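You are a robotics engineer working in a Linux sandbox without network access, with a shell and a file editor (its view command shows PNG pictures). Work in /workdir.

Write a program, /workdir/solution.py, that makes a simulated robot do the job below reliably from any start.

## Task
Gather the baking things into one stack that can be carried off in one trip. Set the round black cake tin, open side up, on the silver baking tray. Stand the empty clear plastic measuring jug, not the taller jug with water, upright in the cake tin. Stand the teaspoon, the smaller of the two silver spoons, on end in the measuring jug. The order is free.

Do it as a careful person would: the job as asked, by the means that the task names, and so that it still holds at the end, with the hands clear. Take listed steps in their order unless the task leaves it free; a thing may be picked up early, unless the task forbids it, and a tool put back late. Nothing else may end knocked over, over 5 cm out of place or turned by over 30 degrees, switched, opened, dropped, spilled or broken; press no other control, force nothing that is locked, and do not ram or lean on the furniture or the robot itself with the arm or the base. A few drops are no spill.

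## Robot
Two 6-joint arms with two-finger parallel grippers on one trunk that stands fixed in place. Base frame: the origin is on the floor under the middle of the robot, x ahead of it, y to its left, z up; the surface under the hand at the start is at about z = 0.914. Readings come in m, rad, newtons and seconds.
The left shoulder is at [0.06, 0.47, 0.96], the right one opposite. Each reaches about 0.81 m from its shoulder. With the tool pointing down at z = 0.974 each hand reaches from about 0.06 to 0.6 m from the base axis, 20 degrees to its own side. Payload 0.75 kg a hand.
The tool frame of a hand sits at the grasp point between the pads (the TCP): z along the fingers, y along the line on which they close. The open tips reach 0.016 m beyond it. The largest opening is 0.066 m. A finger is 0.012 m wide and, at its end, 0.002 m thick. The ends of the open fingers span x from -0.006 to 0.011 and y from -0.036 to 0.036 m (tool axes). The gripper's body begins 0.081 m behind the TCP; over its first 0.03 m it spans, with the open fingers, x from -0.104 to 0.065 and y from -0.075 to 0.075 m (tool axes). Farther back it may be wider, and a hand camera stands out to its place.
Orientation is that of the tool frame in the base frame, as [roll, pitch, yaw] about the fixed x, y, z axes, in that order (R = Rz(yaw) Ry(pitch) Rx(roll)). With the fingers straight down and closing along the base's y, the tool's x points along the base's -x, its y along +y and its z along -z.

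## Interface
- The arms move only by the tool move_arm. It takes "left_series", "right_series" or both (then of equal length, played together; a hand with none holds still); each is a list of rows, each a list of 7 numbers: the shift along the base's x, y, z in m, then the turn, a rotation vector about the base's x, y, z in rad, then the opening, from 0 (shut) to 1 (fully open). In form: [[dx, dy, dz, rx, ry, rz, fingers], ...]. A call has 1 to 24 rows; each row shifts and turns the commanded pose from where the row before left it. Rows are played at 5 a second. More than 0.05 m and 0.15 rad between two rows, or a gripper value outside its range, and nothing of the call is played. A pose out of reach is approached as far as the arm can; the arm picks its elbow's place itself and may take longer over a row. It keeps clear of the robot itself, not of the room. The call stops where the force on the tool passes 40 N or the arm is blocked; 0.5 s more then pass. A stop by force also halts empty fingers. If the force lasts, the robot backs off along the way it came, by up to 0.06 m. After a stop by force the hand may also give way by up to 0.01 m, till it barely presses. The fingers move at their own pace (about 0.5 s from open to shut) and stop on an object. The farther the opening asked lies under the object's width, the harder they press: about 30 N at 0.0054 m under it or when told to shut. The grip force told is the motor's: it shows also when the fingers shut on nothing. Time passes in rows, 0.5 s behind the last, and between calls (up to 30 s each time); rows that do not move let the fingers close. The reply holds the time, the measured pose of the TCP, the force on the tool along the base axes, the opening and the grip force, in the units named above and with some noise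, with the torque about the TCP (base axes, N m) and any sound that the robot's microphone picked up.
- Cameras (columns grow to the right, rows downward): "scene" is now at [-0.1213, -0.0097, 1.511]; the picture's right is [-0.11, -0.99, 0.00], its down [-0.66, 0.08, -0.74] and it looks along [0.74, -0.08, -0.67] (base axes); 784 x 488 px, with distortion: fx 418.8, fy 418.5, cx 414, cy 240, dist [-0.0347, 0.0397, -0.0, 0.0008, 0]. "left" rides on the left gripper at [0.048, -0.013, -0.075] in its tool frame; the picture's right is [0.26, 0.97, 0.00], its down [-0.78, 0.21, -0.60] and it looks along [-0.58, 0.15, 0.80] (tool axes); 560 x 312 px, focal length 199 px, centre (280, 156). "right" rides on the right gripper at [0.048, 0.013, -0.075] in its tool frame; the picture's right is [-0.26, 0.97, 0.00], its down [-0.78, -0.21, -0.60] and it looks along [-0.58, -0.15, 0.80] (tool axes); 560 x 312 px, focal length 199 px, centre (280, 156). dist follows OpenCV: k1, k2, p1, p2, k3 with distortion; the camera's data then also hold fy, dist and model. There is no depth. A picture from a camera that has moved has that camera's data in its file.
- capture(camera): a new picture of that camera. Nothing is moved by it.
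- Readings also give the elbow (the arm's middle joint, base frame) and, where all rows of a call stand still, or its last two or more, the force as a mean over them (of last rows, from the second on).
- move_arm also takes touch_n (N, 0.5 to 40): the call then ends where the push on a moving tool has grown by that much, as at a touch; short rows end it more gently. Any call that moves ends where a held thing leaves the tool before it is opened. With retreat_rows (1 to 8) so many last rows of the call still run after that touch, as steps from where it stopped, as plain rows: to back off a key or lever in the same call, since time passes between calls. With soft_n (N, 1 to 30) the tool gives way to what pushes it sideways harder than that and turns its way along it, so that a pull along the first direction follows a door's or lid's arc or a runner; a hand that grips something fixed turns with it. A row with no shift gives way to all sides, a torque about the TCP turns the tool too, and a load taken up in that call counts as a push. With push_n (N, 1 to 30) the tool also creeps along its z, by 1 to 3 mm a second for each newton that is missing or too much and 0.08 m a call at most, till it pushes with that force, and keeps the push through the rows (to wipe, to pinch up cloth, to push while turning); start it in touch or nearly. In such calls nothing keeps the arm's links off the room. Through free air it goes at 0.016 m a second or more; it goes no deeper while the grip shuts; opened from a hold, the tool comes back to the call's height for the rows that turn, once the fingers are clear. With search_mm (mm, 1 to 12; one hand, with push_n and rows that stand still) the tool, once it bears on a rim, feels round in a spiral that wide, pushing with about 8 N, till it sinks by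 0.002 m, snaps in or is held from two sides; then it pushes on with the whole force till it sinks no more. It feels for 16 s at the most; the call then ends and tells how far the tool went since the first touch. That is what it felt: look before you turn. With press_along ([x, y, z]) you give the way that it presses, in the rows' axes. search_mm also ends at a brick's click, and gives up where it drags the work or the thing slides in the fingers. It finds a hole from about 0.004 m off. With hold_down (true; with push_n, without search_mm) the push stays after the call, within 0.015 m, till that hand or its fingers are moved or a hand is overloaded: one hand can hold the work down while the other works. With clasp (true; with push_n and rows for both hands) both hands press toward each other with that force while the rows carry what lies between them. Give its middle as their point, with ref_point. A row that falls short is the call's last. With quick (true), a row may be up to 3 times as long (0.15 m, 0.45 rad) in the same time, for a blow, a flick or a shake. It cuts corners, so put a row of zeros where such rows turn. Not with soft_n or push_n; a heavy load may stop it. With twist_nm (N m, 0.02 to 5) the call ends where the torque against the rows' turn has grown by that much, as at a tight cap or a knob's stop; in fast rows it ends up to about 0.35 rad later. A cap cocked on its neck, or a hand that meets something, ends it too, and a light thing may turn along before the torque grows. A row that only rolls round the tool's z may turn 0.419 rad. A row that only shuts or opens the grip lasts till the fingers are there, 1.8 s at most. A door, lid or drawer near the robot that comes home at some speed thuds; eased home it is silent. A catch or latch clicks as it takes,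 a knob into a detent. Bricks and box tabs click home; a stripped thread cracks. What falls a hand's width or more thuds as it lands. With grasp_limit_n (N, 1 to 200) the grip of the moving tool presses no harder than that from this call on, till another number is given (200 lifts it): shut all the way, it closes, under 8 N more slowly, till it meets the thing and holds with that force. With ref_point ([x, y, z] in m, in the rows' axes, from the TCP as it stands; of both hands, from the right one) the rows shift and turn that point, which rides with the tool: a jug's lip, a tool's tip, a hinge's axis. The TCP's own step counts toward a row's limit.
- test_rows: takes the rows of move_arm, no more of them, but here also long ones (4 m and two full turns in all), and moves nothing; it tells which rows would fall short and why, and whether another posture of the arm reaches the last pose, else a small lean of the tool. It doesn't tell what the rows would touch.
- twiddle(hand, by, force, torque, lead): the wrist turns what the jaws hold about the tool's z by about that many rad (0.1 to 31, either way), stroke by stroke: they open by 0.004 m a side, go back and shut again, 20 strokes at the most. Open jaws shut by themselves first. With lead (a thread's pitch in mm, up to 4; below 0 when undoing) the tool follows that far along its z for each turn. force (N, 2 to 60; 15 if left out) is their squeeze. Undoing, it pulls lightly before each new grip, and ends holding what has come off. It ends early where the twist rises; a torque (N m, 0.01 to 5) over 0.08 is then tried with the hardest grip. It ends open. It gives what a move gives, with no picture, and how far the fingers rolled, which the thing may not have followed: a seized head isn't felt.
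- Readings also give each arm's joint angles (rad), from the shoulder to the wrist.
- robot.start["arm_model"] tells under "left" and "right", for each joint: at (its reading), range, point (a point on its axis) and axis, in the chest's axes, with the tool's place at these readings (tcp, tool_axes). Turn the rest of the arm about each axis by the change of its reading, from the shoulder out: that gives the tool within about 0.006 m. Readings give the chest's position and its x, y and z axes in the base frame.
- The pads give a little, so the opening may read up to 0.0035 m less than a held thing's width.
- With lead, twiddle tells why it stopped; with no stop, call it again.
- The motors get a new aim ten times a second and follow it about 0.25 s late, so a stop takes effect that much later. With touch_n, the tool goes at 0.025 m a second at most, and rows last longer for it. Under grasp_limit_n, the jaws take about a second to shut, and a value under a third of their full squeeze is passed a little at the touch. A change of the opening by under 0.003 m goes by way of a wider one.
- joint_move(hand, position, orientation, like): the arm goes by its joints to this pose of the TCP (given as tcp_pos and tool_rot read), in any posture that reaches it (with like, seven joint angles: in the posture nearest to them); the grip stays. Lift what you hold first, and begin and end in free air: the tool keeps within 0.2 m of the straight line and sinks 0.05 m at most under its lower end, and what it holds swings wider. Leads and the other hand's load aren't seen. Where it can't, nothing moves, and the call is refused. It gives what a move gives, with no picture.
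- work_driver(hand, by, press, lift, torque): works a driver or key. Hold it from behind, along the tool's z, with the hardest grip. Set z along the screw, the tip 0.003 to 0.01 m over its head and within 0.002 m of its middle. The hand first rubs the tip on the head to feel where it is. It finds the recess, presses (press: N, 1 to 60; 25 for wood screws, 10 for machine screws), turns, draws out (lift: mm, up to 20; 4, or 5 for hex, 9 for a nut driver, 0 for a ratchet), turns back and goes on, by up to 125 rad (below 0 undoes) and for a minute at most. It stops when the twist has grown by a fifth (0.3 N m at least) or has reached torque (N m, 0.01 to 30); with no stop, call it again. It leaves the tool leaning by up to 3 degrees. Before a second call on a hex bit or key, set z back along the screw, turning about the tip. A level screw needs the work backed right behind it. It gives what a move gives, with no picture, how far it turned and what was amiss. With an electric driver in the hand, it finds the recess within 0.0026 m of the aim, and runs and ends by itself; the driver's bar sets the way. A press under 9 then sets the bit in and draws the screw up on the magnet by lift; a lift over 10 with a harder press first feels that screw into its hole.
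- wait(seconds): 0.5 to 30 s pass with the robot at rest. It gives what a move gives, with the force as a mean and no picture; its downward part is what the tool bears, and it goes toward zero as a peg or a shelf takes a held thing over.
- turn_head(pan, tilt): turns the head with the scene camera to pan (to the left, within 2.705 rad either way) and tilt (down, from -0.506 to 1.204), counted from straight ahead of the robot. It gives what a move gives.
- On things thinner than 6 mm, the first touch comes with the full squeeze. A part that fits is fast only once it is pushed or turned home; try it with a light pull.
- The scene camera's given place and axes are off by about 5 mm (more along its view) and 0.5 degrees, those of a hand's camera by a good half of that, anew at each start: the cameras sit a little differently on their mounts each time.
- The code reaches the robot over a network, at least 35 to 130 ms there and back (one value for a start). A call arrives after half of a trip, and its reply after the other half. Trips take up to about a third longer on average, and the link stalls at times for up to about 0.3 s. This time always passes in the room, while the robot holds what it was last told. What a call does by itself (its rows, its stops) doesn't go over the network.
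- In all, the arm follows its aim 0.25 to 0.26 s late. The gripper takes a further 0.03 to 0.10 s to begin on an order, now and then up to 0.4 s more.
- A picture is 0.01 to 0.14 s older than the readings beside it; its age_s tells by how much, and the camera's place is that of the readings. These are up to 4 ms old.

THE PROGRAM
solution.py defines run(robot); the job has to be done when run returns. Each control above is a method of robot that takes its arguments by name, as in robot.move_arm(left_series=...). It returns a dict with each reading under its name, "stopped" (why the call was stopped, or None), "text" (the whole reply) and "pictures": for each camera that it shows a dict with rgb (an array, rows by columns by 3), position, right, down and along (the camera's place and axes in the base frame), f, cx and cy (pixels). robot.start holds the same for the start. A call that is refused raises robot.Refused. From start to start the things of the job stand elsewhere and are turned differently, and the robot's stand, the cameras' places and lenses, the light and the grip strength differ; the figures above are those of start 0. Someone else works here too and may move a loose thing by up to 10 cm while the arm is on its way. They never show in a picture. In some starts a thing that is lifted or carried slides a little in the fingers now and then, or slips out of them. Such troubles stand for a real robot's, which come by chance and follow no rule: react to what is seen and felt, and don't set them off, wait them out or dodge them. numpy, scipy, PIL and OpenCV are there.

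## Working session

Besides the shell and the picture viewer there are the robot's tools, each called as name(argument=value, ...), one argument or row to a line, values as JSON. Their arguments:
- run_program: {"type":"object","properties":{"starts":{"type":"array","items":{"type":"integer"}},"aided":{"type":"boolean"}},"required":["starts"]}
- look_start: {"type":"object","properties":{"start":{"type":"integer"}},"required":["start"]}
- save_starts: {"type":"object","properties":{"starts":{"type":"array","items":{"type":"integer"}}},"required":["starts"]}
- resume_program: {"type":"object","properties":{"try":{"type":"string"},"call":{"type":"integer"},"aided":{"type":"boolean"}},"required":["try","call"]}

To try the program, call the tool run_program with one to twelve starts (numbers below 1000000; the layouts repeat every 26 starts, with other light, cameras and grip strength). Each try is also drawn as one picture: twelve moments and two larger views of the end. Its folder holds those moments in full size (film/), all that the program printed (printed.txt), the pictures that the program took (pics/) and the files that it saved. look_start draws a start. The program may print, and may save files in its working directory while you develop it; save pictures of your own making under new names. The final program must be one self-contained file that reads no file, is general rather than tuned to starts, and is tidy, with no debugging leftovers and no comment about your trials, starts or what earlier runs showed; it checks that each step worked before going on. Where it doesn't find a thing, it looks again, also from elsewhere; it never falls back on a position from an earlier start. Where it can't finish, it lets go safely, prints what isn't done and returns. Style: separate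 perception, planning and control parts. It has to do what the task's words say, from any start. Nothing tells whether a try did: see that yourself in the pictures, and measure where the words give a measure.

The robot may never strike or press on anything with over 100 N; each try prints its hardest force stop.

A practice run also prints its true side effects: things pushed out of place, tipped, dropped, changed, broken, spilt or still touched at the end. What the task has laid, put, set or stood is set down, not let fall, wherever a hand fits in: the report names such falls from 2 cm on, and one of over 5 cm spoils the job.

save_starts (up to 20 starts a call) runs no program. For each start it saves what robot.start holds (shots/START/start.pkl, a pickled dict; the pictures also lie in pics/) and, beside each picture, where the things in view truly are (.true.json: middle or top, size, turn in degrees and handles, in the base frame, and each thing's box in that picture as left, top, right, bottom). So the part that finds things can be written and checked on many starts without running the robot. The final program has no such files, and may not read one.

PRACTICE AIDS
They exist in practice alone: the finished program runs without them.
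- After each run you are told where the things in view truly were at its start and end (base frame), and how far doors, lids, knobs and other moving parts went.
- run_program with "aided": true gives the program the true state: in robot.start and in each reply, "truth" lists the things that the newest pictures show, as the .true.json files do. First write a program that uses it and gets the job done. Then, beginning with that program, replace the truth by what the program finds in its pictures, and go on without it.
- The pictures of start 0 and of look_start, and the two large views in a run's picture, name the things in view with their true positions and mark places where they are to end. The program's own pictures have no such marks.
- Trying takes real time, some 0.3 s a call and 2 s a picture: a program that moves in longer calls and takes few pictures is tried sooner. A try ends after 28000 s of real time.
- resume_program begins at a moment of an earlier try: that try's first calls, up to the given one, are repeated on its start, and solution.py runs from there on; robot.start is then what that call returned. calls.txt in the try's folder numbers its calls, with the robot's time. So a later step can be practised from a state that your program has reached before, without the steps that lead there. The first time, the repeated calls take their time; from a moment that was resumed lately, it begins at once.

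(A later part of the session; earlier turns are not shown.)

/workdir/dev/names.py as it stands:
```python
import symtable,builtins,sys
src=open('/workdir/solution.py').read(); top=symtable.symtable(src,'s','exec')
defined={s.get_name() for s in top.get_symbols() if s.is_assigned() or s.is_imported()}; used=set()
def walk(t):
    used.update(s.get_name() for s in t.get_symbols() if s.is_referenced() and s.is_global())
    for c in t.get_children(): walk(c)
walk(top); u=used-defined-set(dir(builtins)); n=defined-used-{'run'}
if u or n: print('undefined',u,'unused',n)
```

run_program(
  starts=[226,228,231,234,235],
  aided=true,
)

```text
start 226: the program ran to its end; ended at 358 s after 185 calls; force stops 0; side effects: none; picture: runs/028_start226/film.png
truly, at the start (base frame, m): cake tin middle [0.542, -0.323, 0.951], turned 105.0 degrees; baking tray middle [0.45, 0.0, 0.923], turned 0.0 degrees; measuring jug middle [0.53, 0.316, 0.986], turned 55.0 degrees; teaspoon middle [0.312, 0.207, 0.921], turned -43.0 degrees; measuring jug top [0.522, 0.304, 0.918], turned 55.0 degrees
truly, at the end (base frame, m): cake tin middle [0.436, 0.0, 0.955], turned 94.0 degrees; baking tray middle [0.45, 0.0, 0.923], turned 0.0 degrees; measuring jug middle [0.43, -0.002, 0.994], turned 22.0 degrees; teaspoon middle [0.425, -0.032, 0.991], turned 103.0 degrees; measuring jug top [0.416, -0.007, 0.926], turned 22.0 degrees; dinner plate middle [0.43, 0.645, 0.933], turned -73.0 degrees; dinner plate middle [0.43, 0.645, 0.926], turned -90.0 degrees
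Looking again: the cake tin has been moved.
Looking again: the teaspoon is not in the fingers.
Looking again: forced drop.
Looking again: the teaspoon is not in the fingers.
The stack is complete.

start 228: the program ran to its end; ended at 252 s after 131 calls; force stops 0; side effects: none; picture: runs/028_start228/film.png
truly, at the start (base frame, m): cake tin middle [0.457, -0.341, 0.951], turned 64.0 degrees; baking tray middle [0.449, -0.025, 0.923], turned -173.0 degrees; measuring jug middle [0.617, 0.261, 0.986], turned 130.0 degrees; teaspoon middle [0.341, 0.321, 0.921], turned -4.0 degrees; measuring jug top [0.626, 0.25, 0.918], turned 130.0 degrees
truly, at the end (base frame, m): cake tin middle [0.403, -0.03, 0.955], turned 66.0 degrees; baking tray middle [0.449, -0.025, 0.923], turned -173.0 degrees; measuring jug middle [0.396, -0.037, 0.994], turned 48.0 degrees; teaspoon middle [0.439, -0.006, 0.929], turned 136.0 degrees; measuring jug top [0.386, -0.048, 0.926], turned 48.0 degrees; dinner plate middle [0.43, 0.645, 0.933], turned -73.0 degrees; dinner plate middle [0.43, 0.645, 0.926], turned -90.0 degrees
Looking again: forced drop.
Looking again: forced drop.
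The stack is complete.

start 231: the program ran to its end; ended at 382 s after 207 calls; force stops 0; side effects: teaspoon was dropped, not set down; picture: runs/028_start231/film.png
truly, at the start (base frame, m): cake tin middle [0.412, -0.306, 0.951], turned 154.0 degrees; baking tray middle [0.45, 0.0, 0.923], turned 0.0 degrees; measuring jug middle [0.62, 0.221, 0.986], turned 178.0 degrees; teaspoon middle [0.367, 0.373, 0.921], turned -152.0 degrees; measuring jug top [0.635, 0.22, 0.918], turned 178.0 degrees
truly, at the end (base frame, m): cake tin middle [0.44, 0.003, 0.955], turned 140.0 degrees; baking tray middle [0.45, 0.0, 0.923], turned 0.0 degrees; measuring jug middle [0.449, 0.005, 0.994], turned -161.0 degrees; teaspoon middle [0.447, 0.025, 0.989], turned -57.0 degrees; measuring jug top [0.463, 0.009, 0.926], turned -161.0 degrees; dinner plate middle [0.43, 0.645, 0.933], turned -73.0 degrees; dinner plate middle [0.43, 0.645, 0.926], turned -90.0 degrees
Looking again: the cake tin slid in the fingers.
Looking again: the teaspoon is not in the fingers.
Looking again: stopped in row 3 (left hand): the held thing left the tool; the commanded pose is now the measured one.
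Looking again: forced drop.
Looking again: forced drop.
The stack is complete.

start 234: the program ran to its end; ended at 278 s after 131 calls; force stops 0; side effects: none; picture: runs/028_start234/film.png
truly, at the start (base frame, m): cake tin middle [0.423, -0.349, 0.951], turned 146.0 degrees; baking tray middle [0.45, 0.0, 0.923], turned 0.0 degrees; measuring jug middle [0.586, 0.253, 0.986], turned 174.0 degrees; teaspoon middle [0.304, 0.337, 0.921], turned -96.0 degrees; measuring jug top [0.601, 0.252, 0.918], turned 174.0 degrees
truly, at the end (base frame, m): cake tin middle [0.432, 0.0, 0.955], turned 135.0 degrees; baking tray middle [0.45, 0.0, 0.923], turned 0.0 degrees; measuring jug middle [0.442, -0.001, 0.994], turned -163.0 degrees; teaspoon middle [0.399, 0.045, 0.929], turned 29.0 degrees; measuring jug top [0.456, 0.004, 0.926], turned -163.0 degrees; dinner plate middle [0.43, 0.645, 0.933], turned -73.0 degrees; dinner plate middle [0.43, 0.645, 0.926], turned -90.0 degrees
Looking again: forced drop.
Looking again: forced drop.
Looking again: no hand can get at the teaspoon.
Looking again: no hand can get at the teaspoon.
Looking again: no hand can get at the teaspoon.
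Looking again: no hand can get at the teaspoon.
Looking again: no hand can get at the teaspoon.
Not done: the teaspoon in the measuring jug.

start 235: the program ran to its end; ended at 457 s after 211 calls; force stops 0; side effects: teaspoon was dropped, not set down; picture: runs/028_start235/film.png
truly, at the start (base frame, m): cake tin middle [0.547, -0.231, 0.951], turned 123.0 degrees; baking tray middle [0.496, 0.077, 0.923], turned -179.0 degrees; measuring jug middle [0.481, 0.349, 0.986], turned -24.0 degrees; teaspoon middle [0.292, 0.365, 0.921], turned 28.0 degrees; measuring jug top [0.468, 0.355, 0.918], turned -24.0 degrees
truly, at the end (base frame, m): cake tin middle [0.451, 0.079, 0.955], turned 115.0 degrees; baking tray middle [0.495, 0.078, 0.923], turned -179.0 degrees; measuring jug middle [0.444, 0.081, 0.994], turned -26.0 degrees; teaspoon middle [0.524, 0.175, 0.925], turned 161.0 degrees; dinner plate middle [0.43, 0.745, 0.933], turned -73.0 degrees; dinner plate middle [0.43, 0.745, 0.926], turned -90.0 degrees
Looking again: the cake tin has been moved.
Looking again: forced drop.
Looking again: forced drop.
Looking again: the teaspoon could not be found.
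Looking again: the teaspoon could not be found.
Looking again: the teaspoon could not be found.
Looking again: the teaspoon could not be found.
Not done: the teaspoon in the measuring jug.
```

```bash
cd /workdir && ls && wc -l src/*.py && cat build.sh && cat src/f_task.py
```

```text
__pycache__
build.sh
dev
old
pics
runs
shots
solution.py
src
start0
   99 src/a_base.py
  135 src/b_shapes.py
  445 src/c_percep.py
  385 src/d_plan.py
  159 src/e_control.py
  381 src/f_task.py
 1604 total
#!/bin/sh
cd /workdir; cat src/*.py > solution.py; [ "$1" = final ] || cat dev/z_debug.py >> solution.py
[ -f "dev/z_$1.py" ] && cat dev/z_$1.py >> solution.py
python3 -m py_compile solution.py
python3 dev/names.py


# ============================== the job ==============================

# What a hand carries: its shape, its place in tool axes, and where it is put down if it is not placed.
Load = namedtuple("Load", "shape place source")

HEAD_POSES = [(0.0, 0.8), (0.4, 0.75), (-0.4, 0.75)]
GOOD_MATCH = {TIN: 0.5, TRAY: 0.5, JUG: 0.36, TEASPOON: 0.7}
SURE_MATCH = 0.8
FAIR_MATCH = 0.6
STEPS = ("the cake tin on the baking tray", "the measuring jug in the cake tin", "the teaspoon in the measuring jug")
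MAX_ROUNDS = 16


class Job:
    def __init__(self, robot):
        self.robot = robot
        self.arms = [Arm(robot, "left"), Arm(robot, "right")]
        self.things = {}
        self.steps_done = 0
        self.head_pose = None
        self.scene_error = np.zeros(3)
        self.overview = None
        self.before_spoon = None
        self.spoon_brought = False
        self.no_spoon_at = []
        self.spoon_area = (None, 0.0)
        self.spoon_tries = 0

    def other(self, arm):
        return self.arms[1 - self.arms.index(arm)]

    def choose_arm(self, place, planner):
        """The nearest arm for which the planner finds a way, with its plan."""
        for arm in sorted(self.arms, key=lambda arm: length(place.position - arm.kin.shoulder)):
            plan = planner(arm.kin)
            if plan:
                return arm, plan
        return None, None

    # ---------- looking ----------

    def scene(self, head_pose=None):
        if head_pose not in (None, self.head_pose):
            self.robot.turn_head(pan=head_pose[0], tilt=head_pose[1])
            self.head_pose = head_pose
        view = View(self.robot.capture(camera="scene")["pictures"]["scene"])
        view.position -= self.scene_error
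        return view.without([solid for arm in self.arms for solid in arm.kin.solids(arm.tool, arm.width)], 5)

    def hand_view(self, arm):
        other = self.other(arm)
        return arm.look().without(other.kin.solids(other.tool, other.width), 5)

    def aim(self, arm, target, distance, heading, lean):
        arm.travel(plan_look(arm.kin, target, distance, heading, lean, self.things, arm.carried), self.things)

    def sight(self, arm, shape):
        """A view from the arm's hand, with the arm's reading put right by a thing whose place is known."""
        known, view = self.things[shape], self.hand_view(arm)
        seen = find_from_hand(view, shape, known, arm.tool.position)
        if seen.match < 0.5 or not arm.align(seen, known):
            return None
        camera = known.carrying(seen.relative(Place(view.position, view.axes)))
        view.position, view.axes = camera.position, camera.axes
        return view

    def viewpoints(self):
        """Views of the counter, as many as are asked for: the overview, then with the head turned, then from the hands."""
        yield self.overview
        for head_pose in HEAD_POSES[1:] + HEAD_POSES[:1]:
            yield self.scene(head_pose)
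        for arm in self.arms:
            for pose in plan_search(arm.kin):
                arm.travel(pose, self.things)
                view = self.hand_view(arm)
                self.rest()
                yield view

    def survey(self):
        """Finds the tin, the tray and the jug."""
        left_in_tin = self.things[JUG] if self.things and stands_in_tin(self.things[JUG], self.things[TIN]) else None
        self.overview, found = self.scene(HEAD_POSES[0]), {}
        for view in self.viewpoints():
            tin, tray = found.get(TIN) or find_vessel(view, TIN), found.get(TRAY)
            if not tray:
                tray = find_tray(past(view, TIN, tin))
                error = (tray.position[2] - COUNTER_Z) * UP
                tray = tray.shifted(-error)
                if view is self.overview and tray.match > GOOD_MATCH[TRAY]:
                    self.scene_error += error
                    view.position -= error
            tin = found.get(TIN) or find_vessel(view, TIN, COUNTER_Z + TRAY.floor * stands_on_tray(tin, tray), tin.position, 0.015)
            jug = found.get(JUG) or find_jug(view, tin, left_in_tin)
            found = {shape: place for shape, place in ((TRAY, tray), (TIN, tin), (JUG, jug)) if place.match > GOOD_MATCH[shape]}
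            if len(found) == 3:
                self.things = found
                return
        raise Setback(" and ".join(f"the {shape.name}" for shape in (TRAY, TIN, JUG) if shape not in found) + " could not be found")

    def check_unmoved(self, shape):
        if find_again(self.scene(), shape, self.things[shape]) is not self.things[shape]:
            raise Setback(f"the {shape.name} has been moved")

    # ---------- tin and jug ----------

    def pinch(self, arm, vessel, grip):
        source = self.things[vessel]
        pick = source.carrying(grip)
        self.aim(arm, source.position + 0.5 * vessel.height * UP, 0.27, bearing(-pick.axes[:, 0]), 0.25)
        self.sight(arm, vessel)
        arm.travel(pick.shifted(way_out(pick.axes, vessel, 0.035)), self.things)
        self.check_unmoved(vessel)
        arm.settle(pick)
        arm.set_opening(0)
        if not arm.holding:
            raise Setback(f"the {vessel.name} was not gripped")
        gripped = find_pinched(self.scene(), vessel, source, arm.tool.position)
        arm.load = Load(vessel, arm.tool.relative(gripped), source)

    def check_load(self, arm, views, play):
        """Measures how the vessel hangs from the fingers now."""
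        vessel, tcp = arm.load.shape, arm.tool.position
        held = find_held(views, vessel, arm.tool.carrying(arm.load.place), tcp, play)
        if held.match < 0.6 * GOOD_MATCH[vessel]:
            raise Setback(f"the {vessel.name} does not show in the hand")
        if vessel is JUG:
            held = with_handle(views, held, 0.7)
        arm.load = arm.load._replace(place=arm.tool.relative(held))
        return held

    def lift(self, arm):
        before = arm.load.place
        arm.settle(arm.tool.shifted(0.045 * UP), tolerance=0.015)
        held = self.check_load(arm, [self.scene()], 0.002)
        if arm.load.place.to_own(np.zeros(3))[2] - before.to_own(np.zeros(3))[2] > 0.012 or held.tilt > 0.3:
            raise Setback(f"the {arm.load.shape.name} slid in the fingers")
        return held

    def set_down(self, arm, support, middle):
        """Lowers the vessel onto its support in stages, each from a new look at both."""
        vessel, observer = arm.load.shape, self.other(arm)
        spot = self.things[support].to_own(middle)
        if vessel is JUG:
            self.aim(observer, middle + 0.06 * UP, 0.33, -1.3 * np.sign(observer.kin.shoulder[1]), 0.5)
        for _ in range(7):
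            views = [self.scene()]
            self.things[support] = find_again(past(views[0], vessel, arm.tool.carrying(arm.load.place)), support, self.things[support])
            if vessel is JUG:
                views = [into_tin(view, self.things[TIN]) for view in views + [self.sight(observer, TIN)] if view]
            held = self.check_load(arm, views, 0.01)
            target = Place(seat(vessel, self.things[support].to_base(spot), held.yaw), about(2, held.yaw))
            low, gap = target.carrying(held.relative(arm.tool)), held.position[2] - target.position[2]
            hover = plan_hover(arm.kin, low, target.position, min(gap, support.height + 0.015), vessel.foot)
            if gap > support.height + 0.005 and length(flat(target.position - held.position)) > 0.014:
                arm.move(hover, step=0.015)
            elif gap > 0.035:
                arm.move(hover, low.shifted(0.018 * UP), step=0.012)
            else:
                arm.move(low.shifted(0.004 * UP), step=0.006)
                arm.sink(4, low.position[2] - 0.02)
                if arm.tool.position[2] > low.position[2] + 0.015:
                    break
                self.things[vessel] = target
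                arm.let_go(0.05, way_out(arm.tool.axes, vessel, 0.04))
                return
        raise Setback(f"the {vessel.name} did not come to stand")

    def transfer(self, vessel, support, middles):
        """Takes the vessel to one of the places on its support that middles gives for an arm."""
        arm, plan = self.choose_arm(self.things[vessel], lambda kin: plan_transfer(kin, vessel, middles(kin), self.things))
        if not arm:
            raise Setback(f"no arm can take the {vessel.name} to its place")
        self.pinch(arm, vessel, plan.grip)
        held = self.lift(arm)
        arm.move(*plan_carry(arm.kin, vessel, held, arm.tool, plan))
        self.set_down(arm, support, plan.middle)

    # ---------- teaspoon ----------

    def spoon_on_counter(self, view):
        for shape, place in self.things.items():
            view = past(view, shape, place)
        return find_teaspoon(view, *self.spoon_area, OTHER_CUTLERY, self.no_spoon_at)

    def spoon_is_in_jug(self):
        brought, self.spoon_brought = self.spoon_brought, False
        return (brought and spoon_evidence(self.before_spoon[0], self.overview, self.things[JUG]) > 0.55
                and self.spoon_on_counter(self.overview).match < GOOD_MATCH[TEASPOON])

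    def seek_spoon(self):
        for view in self.viewpoints():
            spoon = self.spoon_on_counter(view)
            if spoon.match < SURE_MATCH and view is self.overview and self.before_spoon:
                fallen = find_fallen_teaspoon(*self.before_spoon, view, self.things, *self.spoon_area, self.no_spoon_at)
                if fallen.match > max(FAIR_MATCH, spoon.match - 0.1):
                    return fallen
            if spoon.match > GOOD_MATCH[TEASPOON]:
                return spoon
        raise Setback("the teaspoon could not be found")

    def note_spoon(self, spoon):
        """Keeps what it takes to tell where the spoon has got to: the scene without it, and the area along its way."""
        way = flat(self.things[JUG].position - spoon.position)
        self.spoon_area = (spoon.position + way / 2, length(way) / 2 + 0.2)
        self.before_spoon = (past(self.overview, TEASPOON, spoon), dict(self.things))

    def close_look(self, arm, expected):
        seen = find_teaspoon_handle(self.hand_view(arm), expected)
        if seen.match < 0.45:
            raise Setback("the teaspoon is not under the fingers")
        return seen

    def straddle(self, arm, spoon, grip):
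        """Sets the fingertips down either side of the spoon's handle; gives the spoon as seen from there."""
        for _ in range(3):
            arm.settle(spoon.carrying(grip).shifted(0.014 * UP), step=0.008)
            arm.touch_down(spoon.position[2])
            spoon = self.close_look(arm, spoon)
            if np.all(np.abs(spoon.to_own(arm.tool.to_base(FINGERTIPS)) - SPOON_GRIP)[:2] < [0.01, 0.008]):
                return spoon
            arm.rise(0.025 * UP)
        raise Setback("the fingers did not come down beside the teaspoon's handle")

    def lift_spoon(self, arm, spoon):
        if not arm.holding:
            raise Setback("the teaspoon was not gripped")
        arm.load = Load(TEASPOON, arm.tool.relative(spoon), spoon)
        arm.rise(0.045 * UP, step=0.012)

    def take_spoon(self, arm, spoon, grip):
        self.aim(arm, spoon.position, 0.19, spoon.yaw + np.pi, -0.45)
        rivals, needed = ((), FAIR_MATCH) if spoon.match > SURE_MATCH else (OTHER_CUTLERY, GOOD_MATCH[TEASPOON])
        seen = find_teaspoon(self.hand_view(arm), spoon.to_base(SPOON_BOWL), 0.05, rivals)
        if seen.match < needed:
            self.no_spoon_at.append(spoon.position)
            raise Setback("the teaspoon is not where it was seen")
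        self.note_spoon(spoon)
        arm.travel(seen.carrying(grip).shifted(0.045 * UP), self.things)
        arm.settle(seen.carrying(grip).shifted(0.032 * UP), step=0.008, tolerance=0.006)
        seen = self.straddle(arm, self.close_look(arm, seen), grip)
        arm.shut_on_surface()
        self.lift_spoon(arm, squared(seen, arm.tool))

    def free_spoon(self, spoon):
        """Moves the spoon from where it cannot be gripped well to a clear place."""
        arm, grip = self.choose_arm(spoon, lambda kin: plan_cramped_grip(kin, spoon, self.things))
        if not arm:
            raise Setback("no hand can get at the teaspoon")
        pick, arm.opening = spoon.carrying(grip), NARROW_OPENING
        self.aim(arm, self.things[TIN].position + 0.04 * UP, 0.32, bearing(-pick.axes[:, 0]), 0.2)
        self.sight(arm, TIN)
        arm.travel(pick.shifted(0.016 * UP - 0.05 * pick.axes[:, 2]), self.things)
        arm.settle(pick.shifted(0.016 * UP), step=0.008)
        arm.sink(10, COUNTER_Z)
        arm.shut_on_surface()
        self.no_spoon_at.append(spoon.position)
        self.lift_spoon(arm, spoon)
        self.note_spoon(spoon)
        spot = plan_bare_spot(arm.kin, self.things[TRAY], self.before_spoon[0])
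        arm.load = arm.load._replace(source=plan_laying(arm.kin, grip, spot, self.things))

    def plan_into_jug(self, arm):
        insertion = plan_insertion(arm.kin, arm.load.place, self.things)
        if insertion.cost >= IMPOSSIBLE:
            raise Setback("the teaspoon cannot be put into the jug with this grip")
        return insertion

    def check_hang(self, arm):
        """Measures how the spoon hangs from the fingers now."""
        hanging = find_hanging_teaspoon(self.before_spoon[0], self.scene(), arm.tool.carrying(arm.load.place), SPOON_GRIP)
        if hanging.match > FAIR_MATCH:
            arm.load = arm.load._replace(place=arm.tool.relative(hanging))
        elif not arm.holding:
            raise Setback("the teaspoon does not show in the hand")

    def insert_spoon(self, arm):
        spot = plan_bare_spot(arm.kin, self.things[TRAY], self.before_spoon[0])
        low, high = plan_turning_up(arm.kin, arm.load.place, self.plan_into_jug(arm).inside, spot)
        arm.travel(low, self.things)
        self.check_unmoved(TIN)
        self.check_hang(arm)
        above, inside, _ = self.plan_into_jug(arm)
        self.spoon_brought = True
        arm.move(high, above, step=0.04)
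        arm.settle(between(inside, above, 0.3), tolerance=0.012)
        arm.move(inside, step=0.007)
        if arm.tool.position[2] > inside.position[2] + 0.006:
            arm.sink(4, inside.position[2] + 0.004)
        arm.let_go(0.02, 0.06 * UP - 0.02 * arm.tool.axes[:, 2])

    def stand_spoon(self):
        spoon = self.seek_spoon()
        self.spoon_tries += 1
        arm, grip = self.choose_arm(spoon, lambda kin: plan_spoon_grip(kin, spoon, self.things))
        if not arm or (self.spoon_tries % 4 == 0 and spoon.match > SURE_MATCH):
            self.free_spoon(spoon)
            return
        arm.opening = SPOON_OPENING
        self.aim(arm, self.things[TIN].position + 0.04 * UP, 0.34, bearing(self.things[JUG].position - arm.kin.shoulder), 0.5)
        self.sight(arm, TIN)
        errors_at_jug = arm.shift_error, arm.turn_error
        arm.forget_error()
        self.take_spoon(arm, spoon, grip)
        arm.shift_error, arm.turn_error = errors_at_jug
        self.insert_spoon(arm)

    # ---------- the whole ----------

    def put_back(self, arm):
        shape, place, source = arm.load
        back = source.carrying(place.relative(Place(np.zeros(3))))
        back = back.shifted(max(source.position[2] - fingertip_z(back, arm.width), 0) * UP)
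        if length(flat(back.position - arm.tool.position)) > 0.05:
            held = arm.tool.to_base(arm.carried)
            foot = held[np.argmin(held[:, 2])]
            rise = max(COUNTER_Z + CARRY_HEIGHT.get(shape, JUG.height + 0.045) - foot[2], 0.005)
            arm.move(plan_hover(arm.kin, arm.tool, foot, rise, 0.03), step=0.015)
            arm.travel(back.shifted(0.04 * UP), {s: p for s, p in self.things.items() if s is not shape})
        arm.settle(back.shifted(0.012 * UP), tolerance=0.008)
        arm.sink(8, back.position[2] - 0.015)

    def rest(self):
        """Puts back what is still held and takes the hands out of the way."""
        for arm in self.arms:
            if arm.may_hold:
                self.put_back(arm)
            if arm.load or fingers_hemmed_in(arm.tool, arm.width, self.things):
                arm.let_go(arm.approach_opening, way_out(arm.tool.axes, TIN, 0.03))
            arm.forget_error()
            goal = plan_rest(arm.kin)
            if length(goal.position - arm.tool.position) > 0.05:
                arm.opening = MAX_OPENING
                arm.travel(goal, self.things)

    def next_step(self):
        """Looks at the scene, notes how many steps are done and does the next."""
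        self.rest()
        self.survey()
        tray, tin, jug = (self.things[shape] for shape in (TRAY, TIN, JUG))
        if not stands_on_tray(tin, tray):
            self.steps_done = 0
            jug_shoulder = min((arm.kin.shoulder for arm in self.arms), key=lambda shoulder: length(shoulder - jug.position))
            self.transfer(TIN, TRAY, lambda kin: plan_tin_places(tray, jug_shoulder))
        elif not stands_in_tin(jug, tin):
            self.steps_done = 1
            self.transfer(JUG, TIN, lambda kin: plan_jug_places(tin, kin.shoulder))
        elif not self.spoon_is_in_jug():
            self.steps_done = 2
            self.stand_spoon()
        else:
            self.steps_done = 3

    def give_up(self):
        """Ends with the hands empty; what cannot be put back is set down where it is."""
        for arm in [None] + self.arms:
            try:
                if arm and arm.load:
                    arm.sink(10, COUNTER_Z)
                    arm.let_go(SPOON_OPENING, 0.08 * UP)
                self.rest()
                return
            except (Setback, self.robot.Refused) as trouble:
                print(f"Could not clear the hands: {trouble}.")

    def work(self):
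        for _ in range(MAX_ROUNDS):
            try:
                self.next_step()
            except (Setback, self.robot.Refused) as trouble:
                print(f"Looking again: {trouble}.")
            if self.steps_done == len(STEPS):
                print("The stack is complete.")
                return
        self.give_up()
        print(f"Not done: {', '.join(STEPS[self.steps_done:])}.")


def run(robot):
    Job(robot).work()
```

```bash
cd /workdir && cat src/a_base.py src/b_shapes.py
```

```text
"""Stacks the cake tin on the baking tray, the measuring jug in the tin and the teaspoon in the jug."""
import copy
from collections import namedtuple

import numpy as np
import cv2
from scipy import ndimage
from scipy.spatial.transform import Rotation, Slerp

COUNTER_Z = 0.914
WORK_AREA = ((0.18, 0.88), (-0.66, 0.72))
UP = np.array([0.0, 0.0, 1.0])


# ============================== geometry ==============================

def turn(rotvec):
    return Rotation.from_rotvec(np.reshape(rotvec, (-1, 3))).as_matrix().reshape(np.shape(rotvec) + (3,))


def about(axis, angle):
    """Rotation matrices about a coordinate axis (0, 1 or 2) for one angle or many."""
    return turn(np.multiply.outer(angle, np.eye(3)[axis]))


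def rotvec_of(matrix):
    return Rotation.from_matrix(matrix).as_rotvec()


def length(v):
    return np.linalg.norm(v, axis=-1)


def unit(v):
    return v / length(v)[..., None]


def wrap(angle):
    return (angle + np.pi) % (2 * np.pi) - np.pi


def level(angle):
    """Horizontal unit vectors at the given bearings."""
    return np.stack([np.cos(angle), np.sin(angle), np.zeros(np.shape(angle))], -1)


def bearing(v):
    return np.arctan2(v[..., 1], v[..., 0])


def flat(v):
    return v * [1.0, 1.0, 0.0]


def grid(*axes):
    return np.stack(np.meshgrid(*axes, indexing="ij"), -1).reshape(-1, len(axes))


def apply(axes, vectors):
    return np.einsum("...ij,...j->...i", axes, vectors)


def riding(positions, axes, points):
    """Where points, given in own axes, lie for each of some positions and axes."""
    return positions[..., None, :] + points @ np.swapaxes(axes, -1, -2)


class Place:
    """A position with axes; for a thing that was seen, also how well its shape matched the picture."""

    def __init__(self, position, axes=None, match=0.0):
        self.position = np.array(position, float)
        self.axes = np.eye(3) if axes is None else axes
        self.match = match

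    @property
    def yaw(self):
        return bearing(self.axes[:, 0])

    @property
    def tilt(self):
        return np.arccos(np.clip(self.axes[2, 2], -1, 1))

    def to_base(self, points):
        return self.position + np.asarray(points) @ self.axes.T

    def to_own(self, points):
        return (np.asarray(points) - self.position) @ self.axes

    def shifted(self, shift):
        return Place(self.position + shift, self.axes, self.match)

    def relative(self, other):
        """The other place in this one's axes."""
        return Place(self.to_own(other.position), self.axes.T @ other.axes)

    def carrying(self, relative):
        """The inverse of relative."""
        return Place(self.to_base(relative.position), self.axes @ relative.axes)


# ============================== shapes ==============================
# A thing's own origin is the middle of its foot. A tint weighs the log colour channels so that
# the thing is brighter than the counter. An outline is given, for each eye point in own axes, as
# points, tangents, inward directions and visibility.

PALE = (-0.7, 0.0, 1.0)
DARK = (-1.0, 0.0, 0.5)
BRIGHT = (0.0, 0.0, 1.0)


class Vessel:
    """An open, round, slightly tapered vessel."""

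    def __init__(self, name, foot, top, rim, height, floor, clear):
        self.name, self.foot, self.top, self.rim = name, foot, top, rim
        self.height, self.floor, self.clear = height, floor, clear
        self.taper = (top - foot) / height
        self.tint = PALE if clear else DARK

    def radius(self, z):
        return self.foot + self.taper * z

    def outline(self, eyes, n):
        eyes = eyes[:, None, :]
        facing = bearing(eyes)
        near_half = np.arccos(np.clip(self.radius(eyes[..., 2]) / np.maximum(length(flat(eyes)), 1e-6), -1, 1))
        around = np.linspace(-np.pi, np.pi, n, endpoint=False)
        out = level(facing + around)
        near = np.abs(around) < near_half
        rim_seen = np.abs(np.abs(around) - near_half) > 0.25 if self.clear else ~near
        parts = [(self.rim * out + self.height * UP, np.cross(UP, out), -UP - self.taper * out, rim_seen),
                 (self.foot * out + 0.003 * UP, np.cross(UP, out), UP + self.taper * out, near)]
        z = np.linspace(0.1, 0.9, n // 4 if self.clear else n // 10)[:, None] * self.height
        for side in (-1, 1):
            out = level(facing + side * near_half) + np.zeros_like(z)
            seen = np.broadcast_to(near_half > 0.3, out.shape[:2])
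            parts.append((self.radius(z) * out + z * UP, UP + self.taper * out, -out, seen))
        return [np.concatenate(column, 1) for column in zip(*parts)]

    def wall_distance(self, own):
        z = np.clip(own[..., 2], 0, self.height)
        return np.hypot(length(flat(own)) - self.radius(z) + 0.0015, own[..., 2] - z) - 0.0015

    def hull(self):
        out = level(np.linspace(0, 2 * np.pi, 32))
        return np.concatenate([self.foot * out, self.rim * out + self.height * UP])

    def near_wall(self, eye):
        """The part of the wall that hides the inside from the eye, as flat pieces."""
        half = np.arccos(min(self.rim / length(flat(eye)), 1))
        out = level(bearing(eye) + np.linspace(-half, half, 13))
        edges = np.stack([self.foot * out, self.rim * out + self.height * UP], 1)
        return np.concatenate([edges[:-1], edges[1:]], 1)


class Tray:
    """A shallow rectangle with round corners, its long side along x."""
    name, tint = "baking tray", PALE
    half, corner, height, floor = np.array([0.195, 0.135]), 0.02, 0.017, 0.004

    def outline(self, eyes, n):
        points, inward = [], []
        for out in level(np.arange(4) * np.pi / 2):
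            along = np.cross(UP, out)
            span = np.abs(along[:2]) @ self.half - self.corner
            for s in np.linspace(-span, span, n // 4):
                points.append(out * (np.abs(out[:2]) @ self.half) + s * along + self.height * UP)
                inward.append(-out)
        columns = (np.array(points), np.cross(UP, inward), np.array(inward), np.ones(len(points), bool))
        return [np.broadcast_to(c, (len(eyes),) + c.shape) for c in columns]

    def wall_distance(self, own):
        """Level distance of points from the wall."""
        return np.abs(np.max(np.abs(own[..., :2]) - self.half, -1) + 0.005) - 0.005

    def hull(self):
        return grid([-self.half[0], self.half[0]], [-self.half[1], self.half[1]], [0.0, self.height])


class Cutlery:
    """A piece of cutlery lying along x with its oval head, given by half its length and width, at +x.
    In pictures it counts up to about extent from the handle's end."""

    def __init__(self, name, half_length, head, extent=np.inf):
        self.name, self.half_length, self.head, self.extent = name, half_length, head, extent

    def hull(self):
        return grid([-self.half_length, 0.0, self.half_length], [-0.015, 0.015], [0.0, 0.014])

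    def pattern(self, spacing, blur):
        """Points on and around it, how much of it a blurred picture shows at each, and their weights."""
        (a, b), border, size = self.head, 0.01 + 2 * blur, self.half_length / 0.07
        rows = int((b + border + 0.0005) / spacing)
        x, y = grid(np.arange(-self.half_length - border, self.half_length + border, spacing), np.arange(-rows, rows + 1) * spacing).T
        along = x / size
        z = size * np.interp(along, [-0.07, -0.05, 0.012, 0.028, 0.07], [0.003, 0.002, 0.012, 0.007, 0.008])
        handle = np.maximum(np.abs(y) - size * np.interp(along, [-0.05, 0.01], [0.004, 0.0026]), size * (np.abs(along + 0.02) - 0.05))
        u, v = (x - self.half_length + a) / a, y / b
        oval = np.hypot(u, v) + 1e-6
        outside = np.minimum(handle, (oval - 1) * oval / (np.hypot(u / a, v / b) + 1e-4))
        keep = outside < border
        weights = 1 / (1 + ((x + self.half_length) / self.extent) ** 6)
        return np.stack([x, y, z], -1)[keep], 0.5 - 0.5 * np.tanh(outside[keep] / (1.2 * blur)), weights[keep]


TIN = Vessel("cake tin", foot=0.100, top=0.102, rim=0.105, height=0.074, floor=0.004, clear=False)
JUG = Vessel("measuring jug", foot=0.0497, top=0.060, rim=0.059, height=0.145, floor=0.004, clear=True)
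JUG_HANDLE = np.array([[0.066, 0, 0.132], [0.074, 0, 0.132], [0.082, 0, 0.132], [0.091, 0, 0.127]]
                      + [[0.096 - 0.005 * s, 0, 0.114 - 0.082 * s] for s in np.linspace(0, 1, 12)])
JUG_HANDLE_SECTION = (0.0045, 0.011)
TRAY = Tray()
TEASPOON = Cutlery("teaspoon", 0.07, (0.023, 0.0145))
TEASPOON_HANDLE = Cutlery("teaspoon's handle", 0.07, (0.023, 0.0145), extent=0.07)
OTHER_CUTLERY = [Cutlery("dessert spoon", 0.095, (0.031, 0.02)), Cutlery("fork", 0.098, (0.04, 0.0135))]
SPOON_BOWL = np.array([0.047, 0.0, 0.008])

MAX_OPENING = 0.066
TIP_REACH = 0.016


def finger_corners(side, width):
    """Corners of one finger in tool axes."""
    return np.array([[0.002 + sign * x, side * (width / 2 + y), z]
                     for z, x, thick in ((0.018, 0.005, 0.003), (-0.042, 0.028, 0.028), (-0.06, 0.022, 0.028))
                     for sign in (-1, 1) for y in (0, thick)])


# The gripper behind its fingers, as groups of points in tool axes: rails, camera, bracket and wrist.
GRIPPER_BODY = [grid([-0.03, 0.0, 0.026], np.linspace(-0.075, 0.075, 7), [-0.07, -0.095]),
                np.concatenate([grid([0.026, 0.04, 0.062], [-0.022, 0, 0.022], [-0.078]), grid([0.05], [-0.022, 0.022], [-0.066])]),
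                np.concatenate([grid([x], [-0.025, 0, 0.025], [z]) for x, z in (
                    (-0.04, -0.08), (-0.065, -0.105), (-0.087, -0.099), (-0.108, -0.092), (-0.118, -0.115), (-0.07, -0.132))]),
                grid([-0.036, 0.036], [-0.036, 0.036], np.linspace(-0.11, -0.23, 5))]
```

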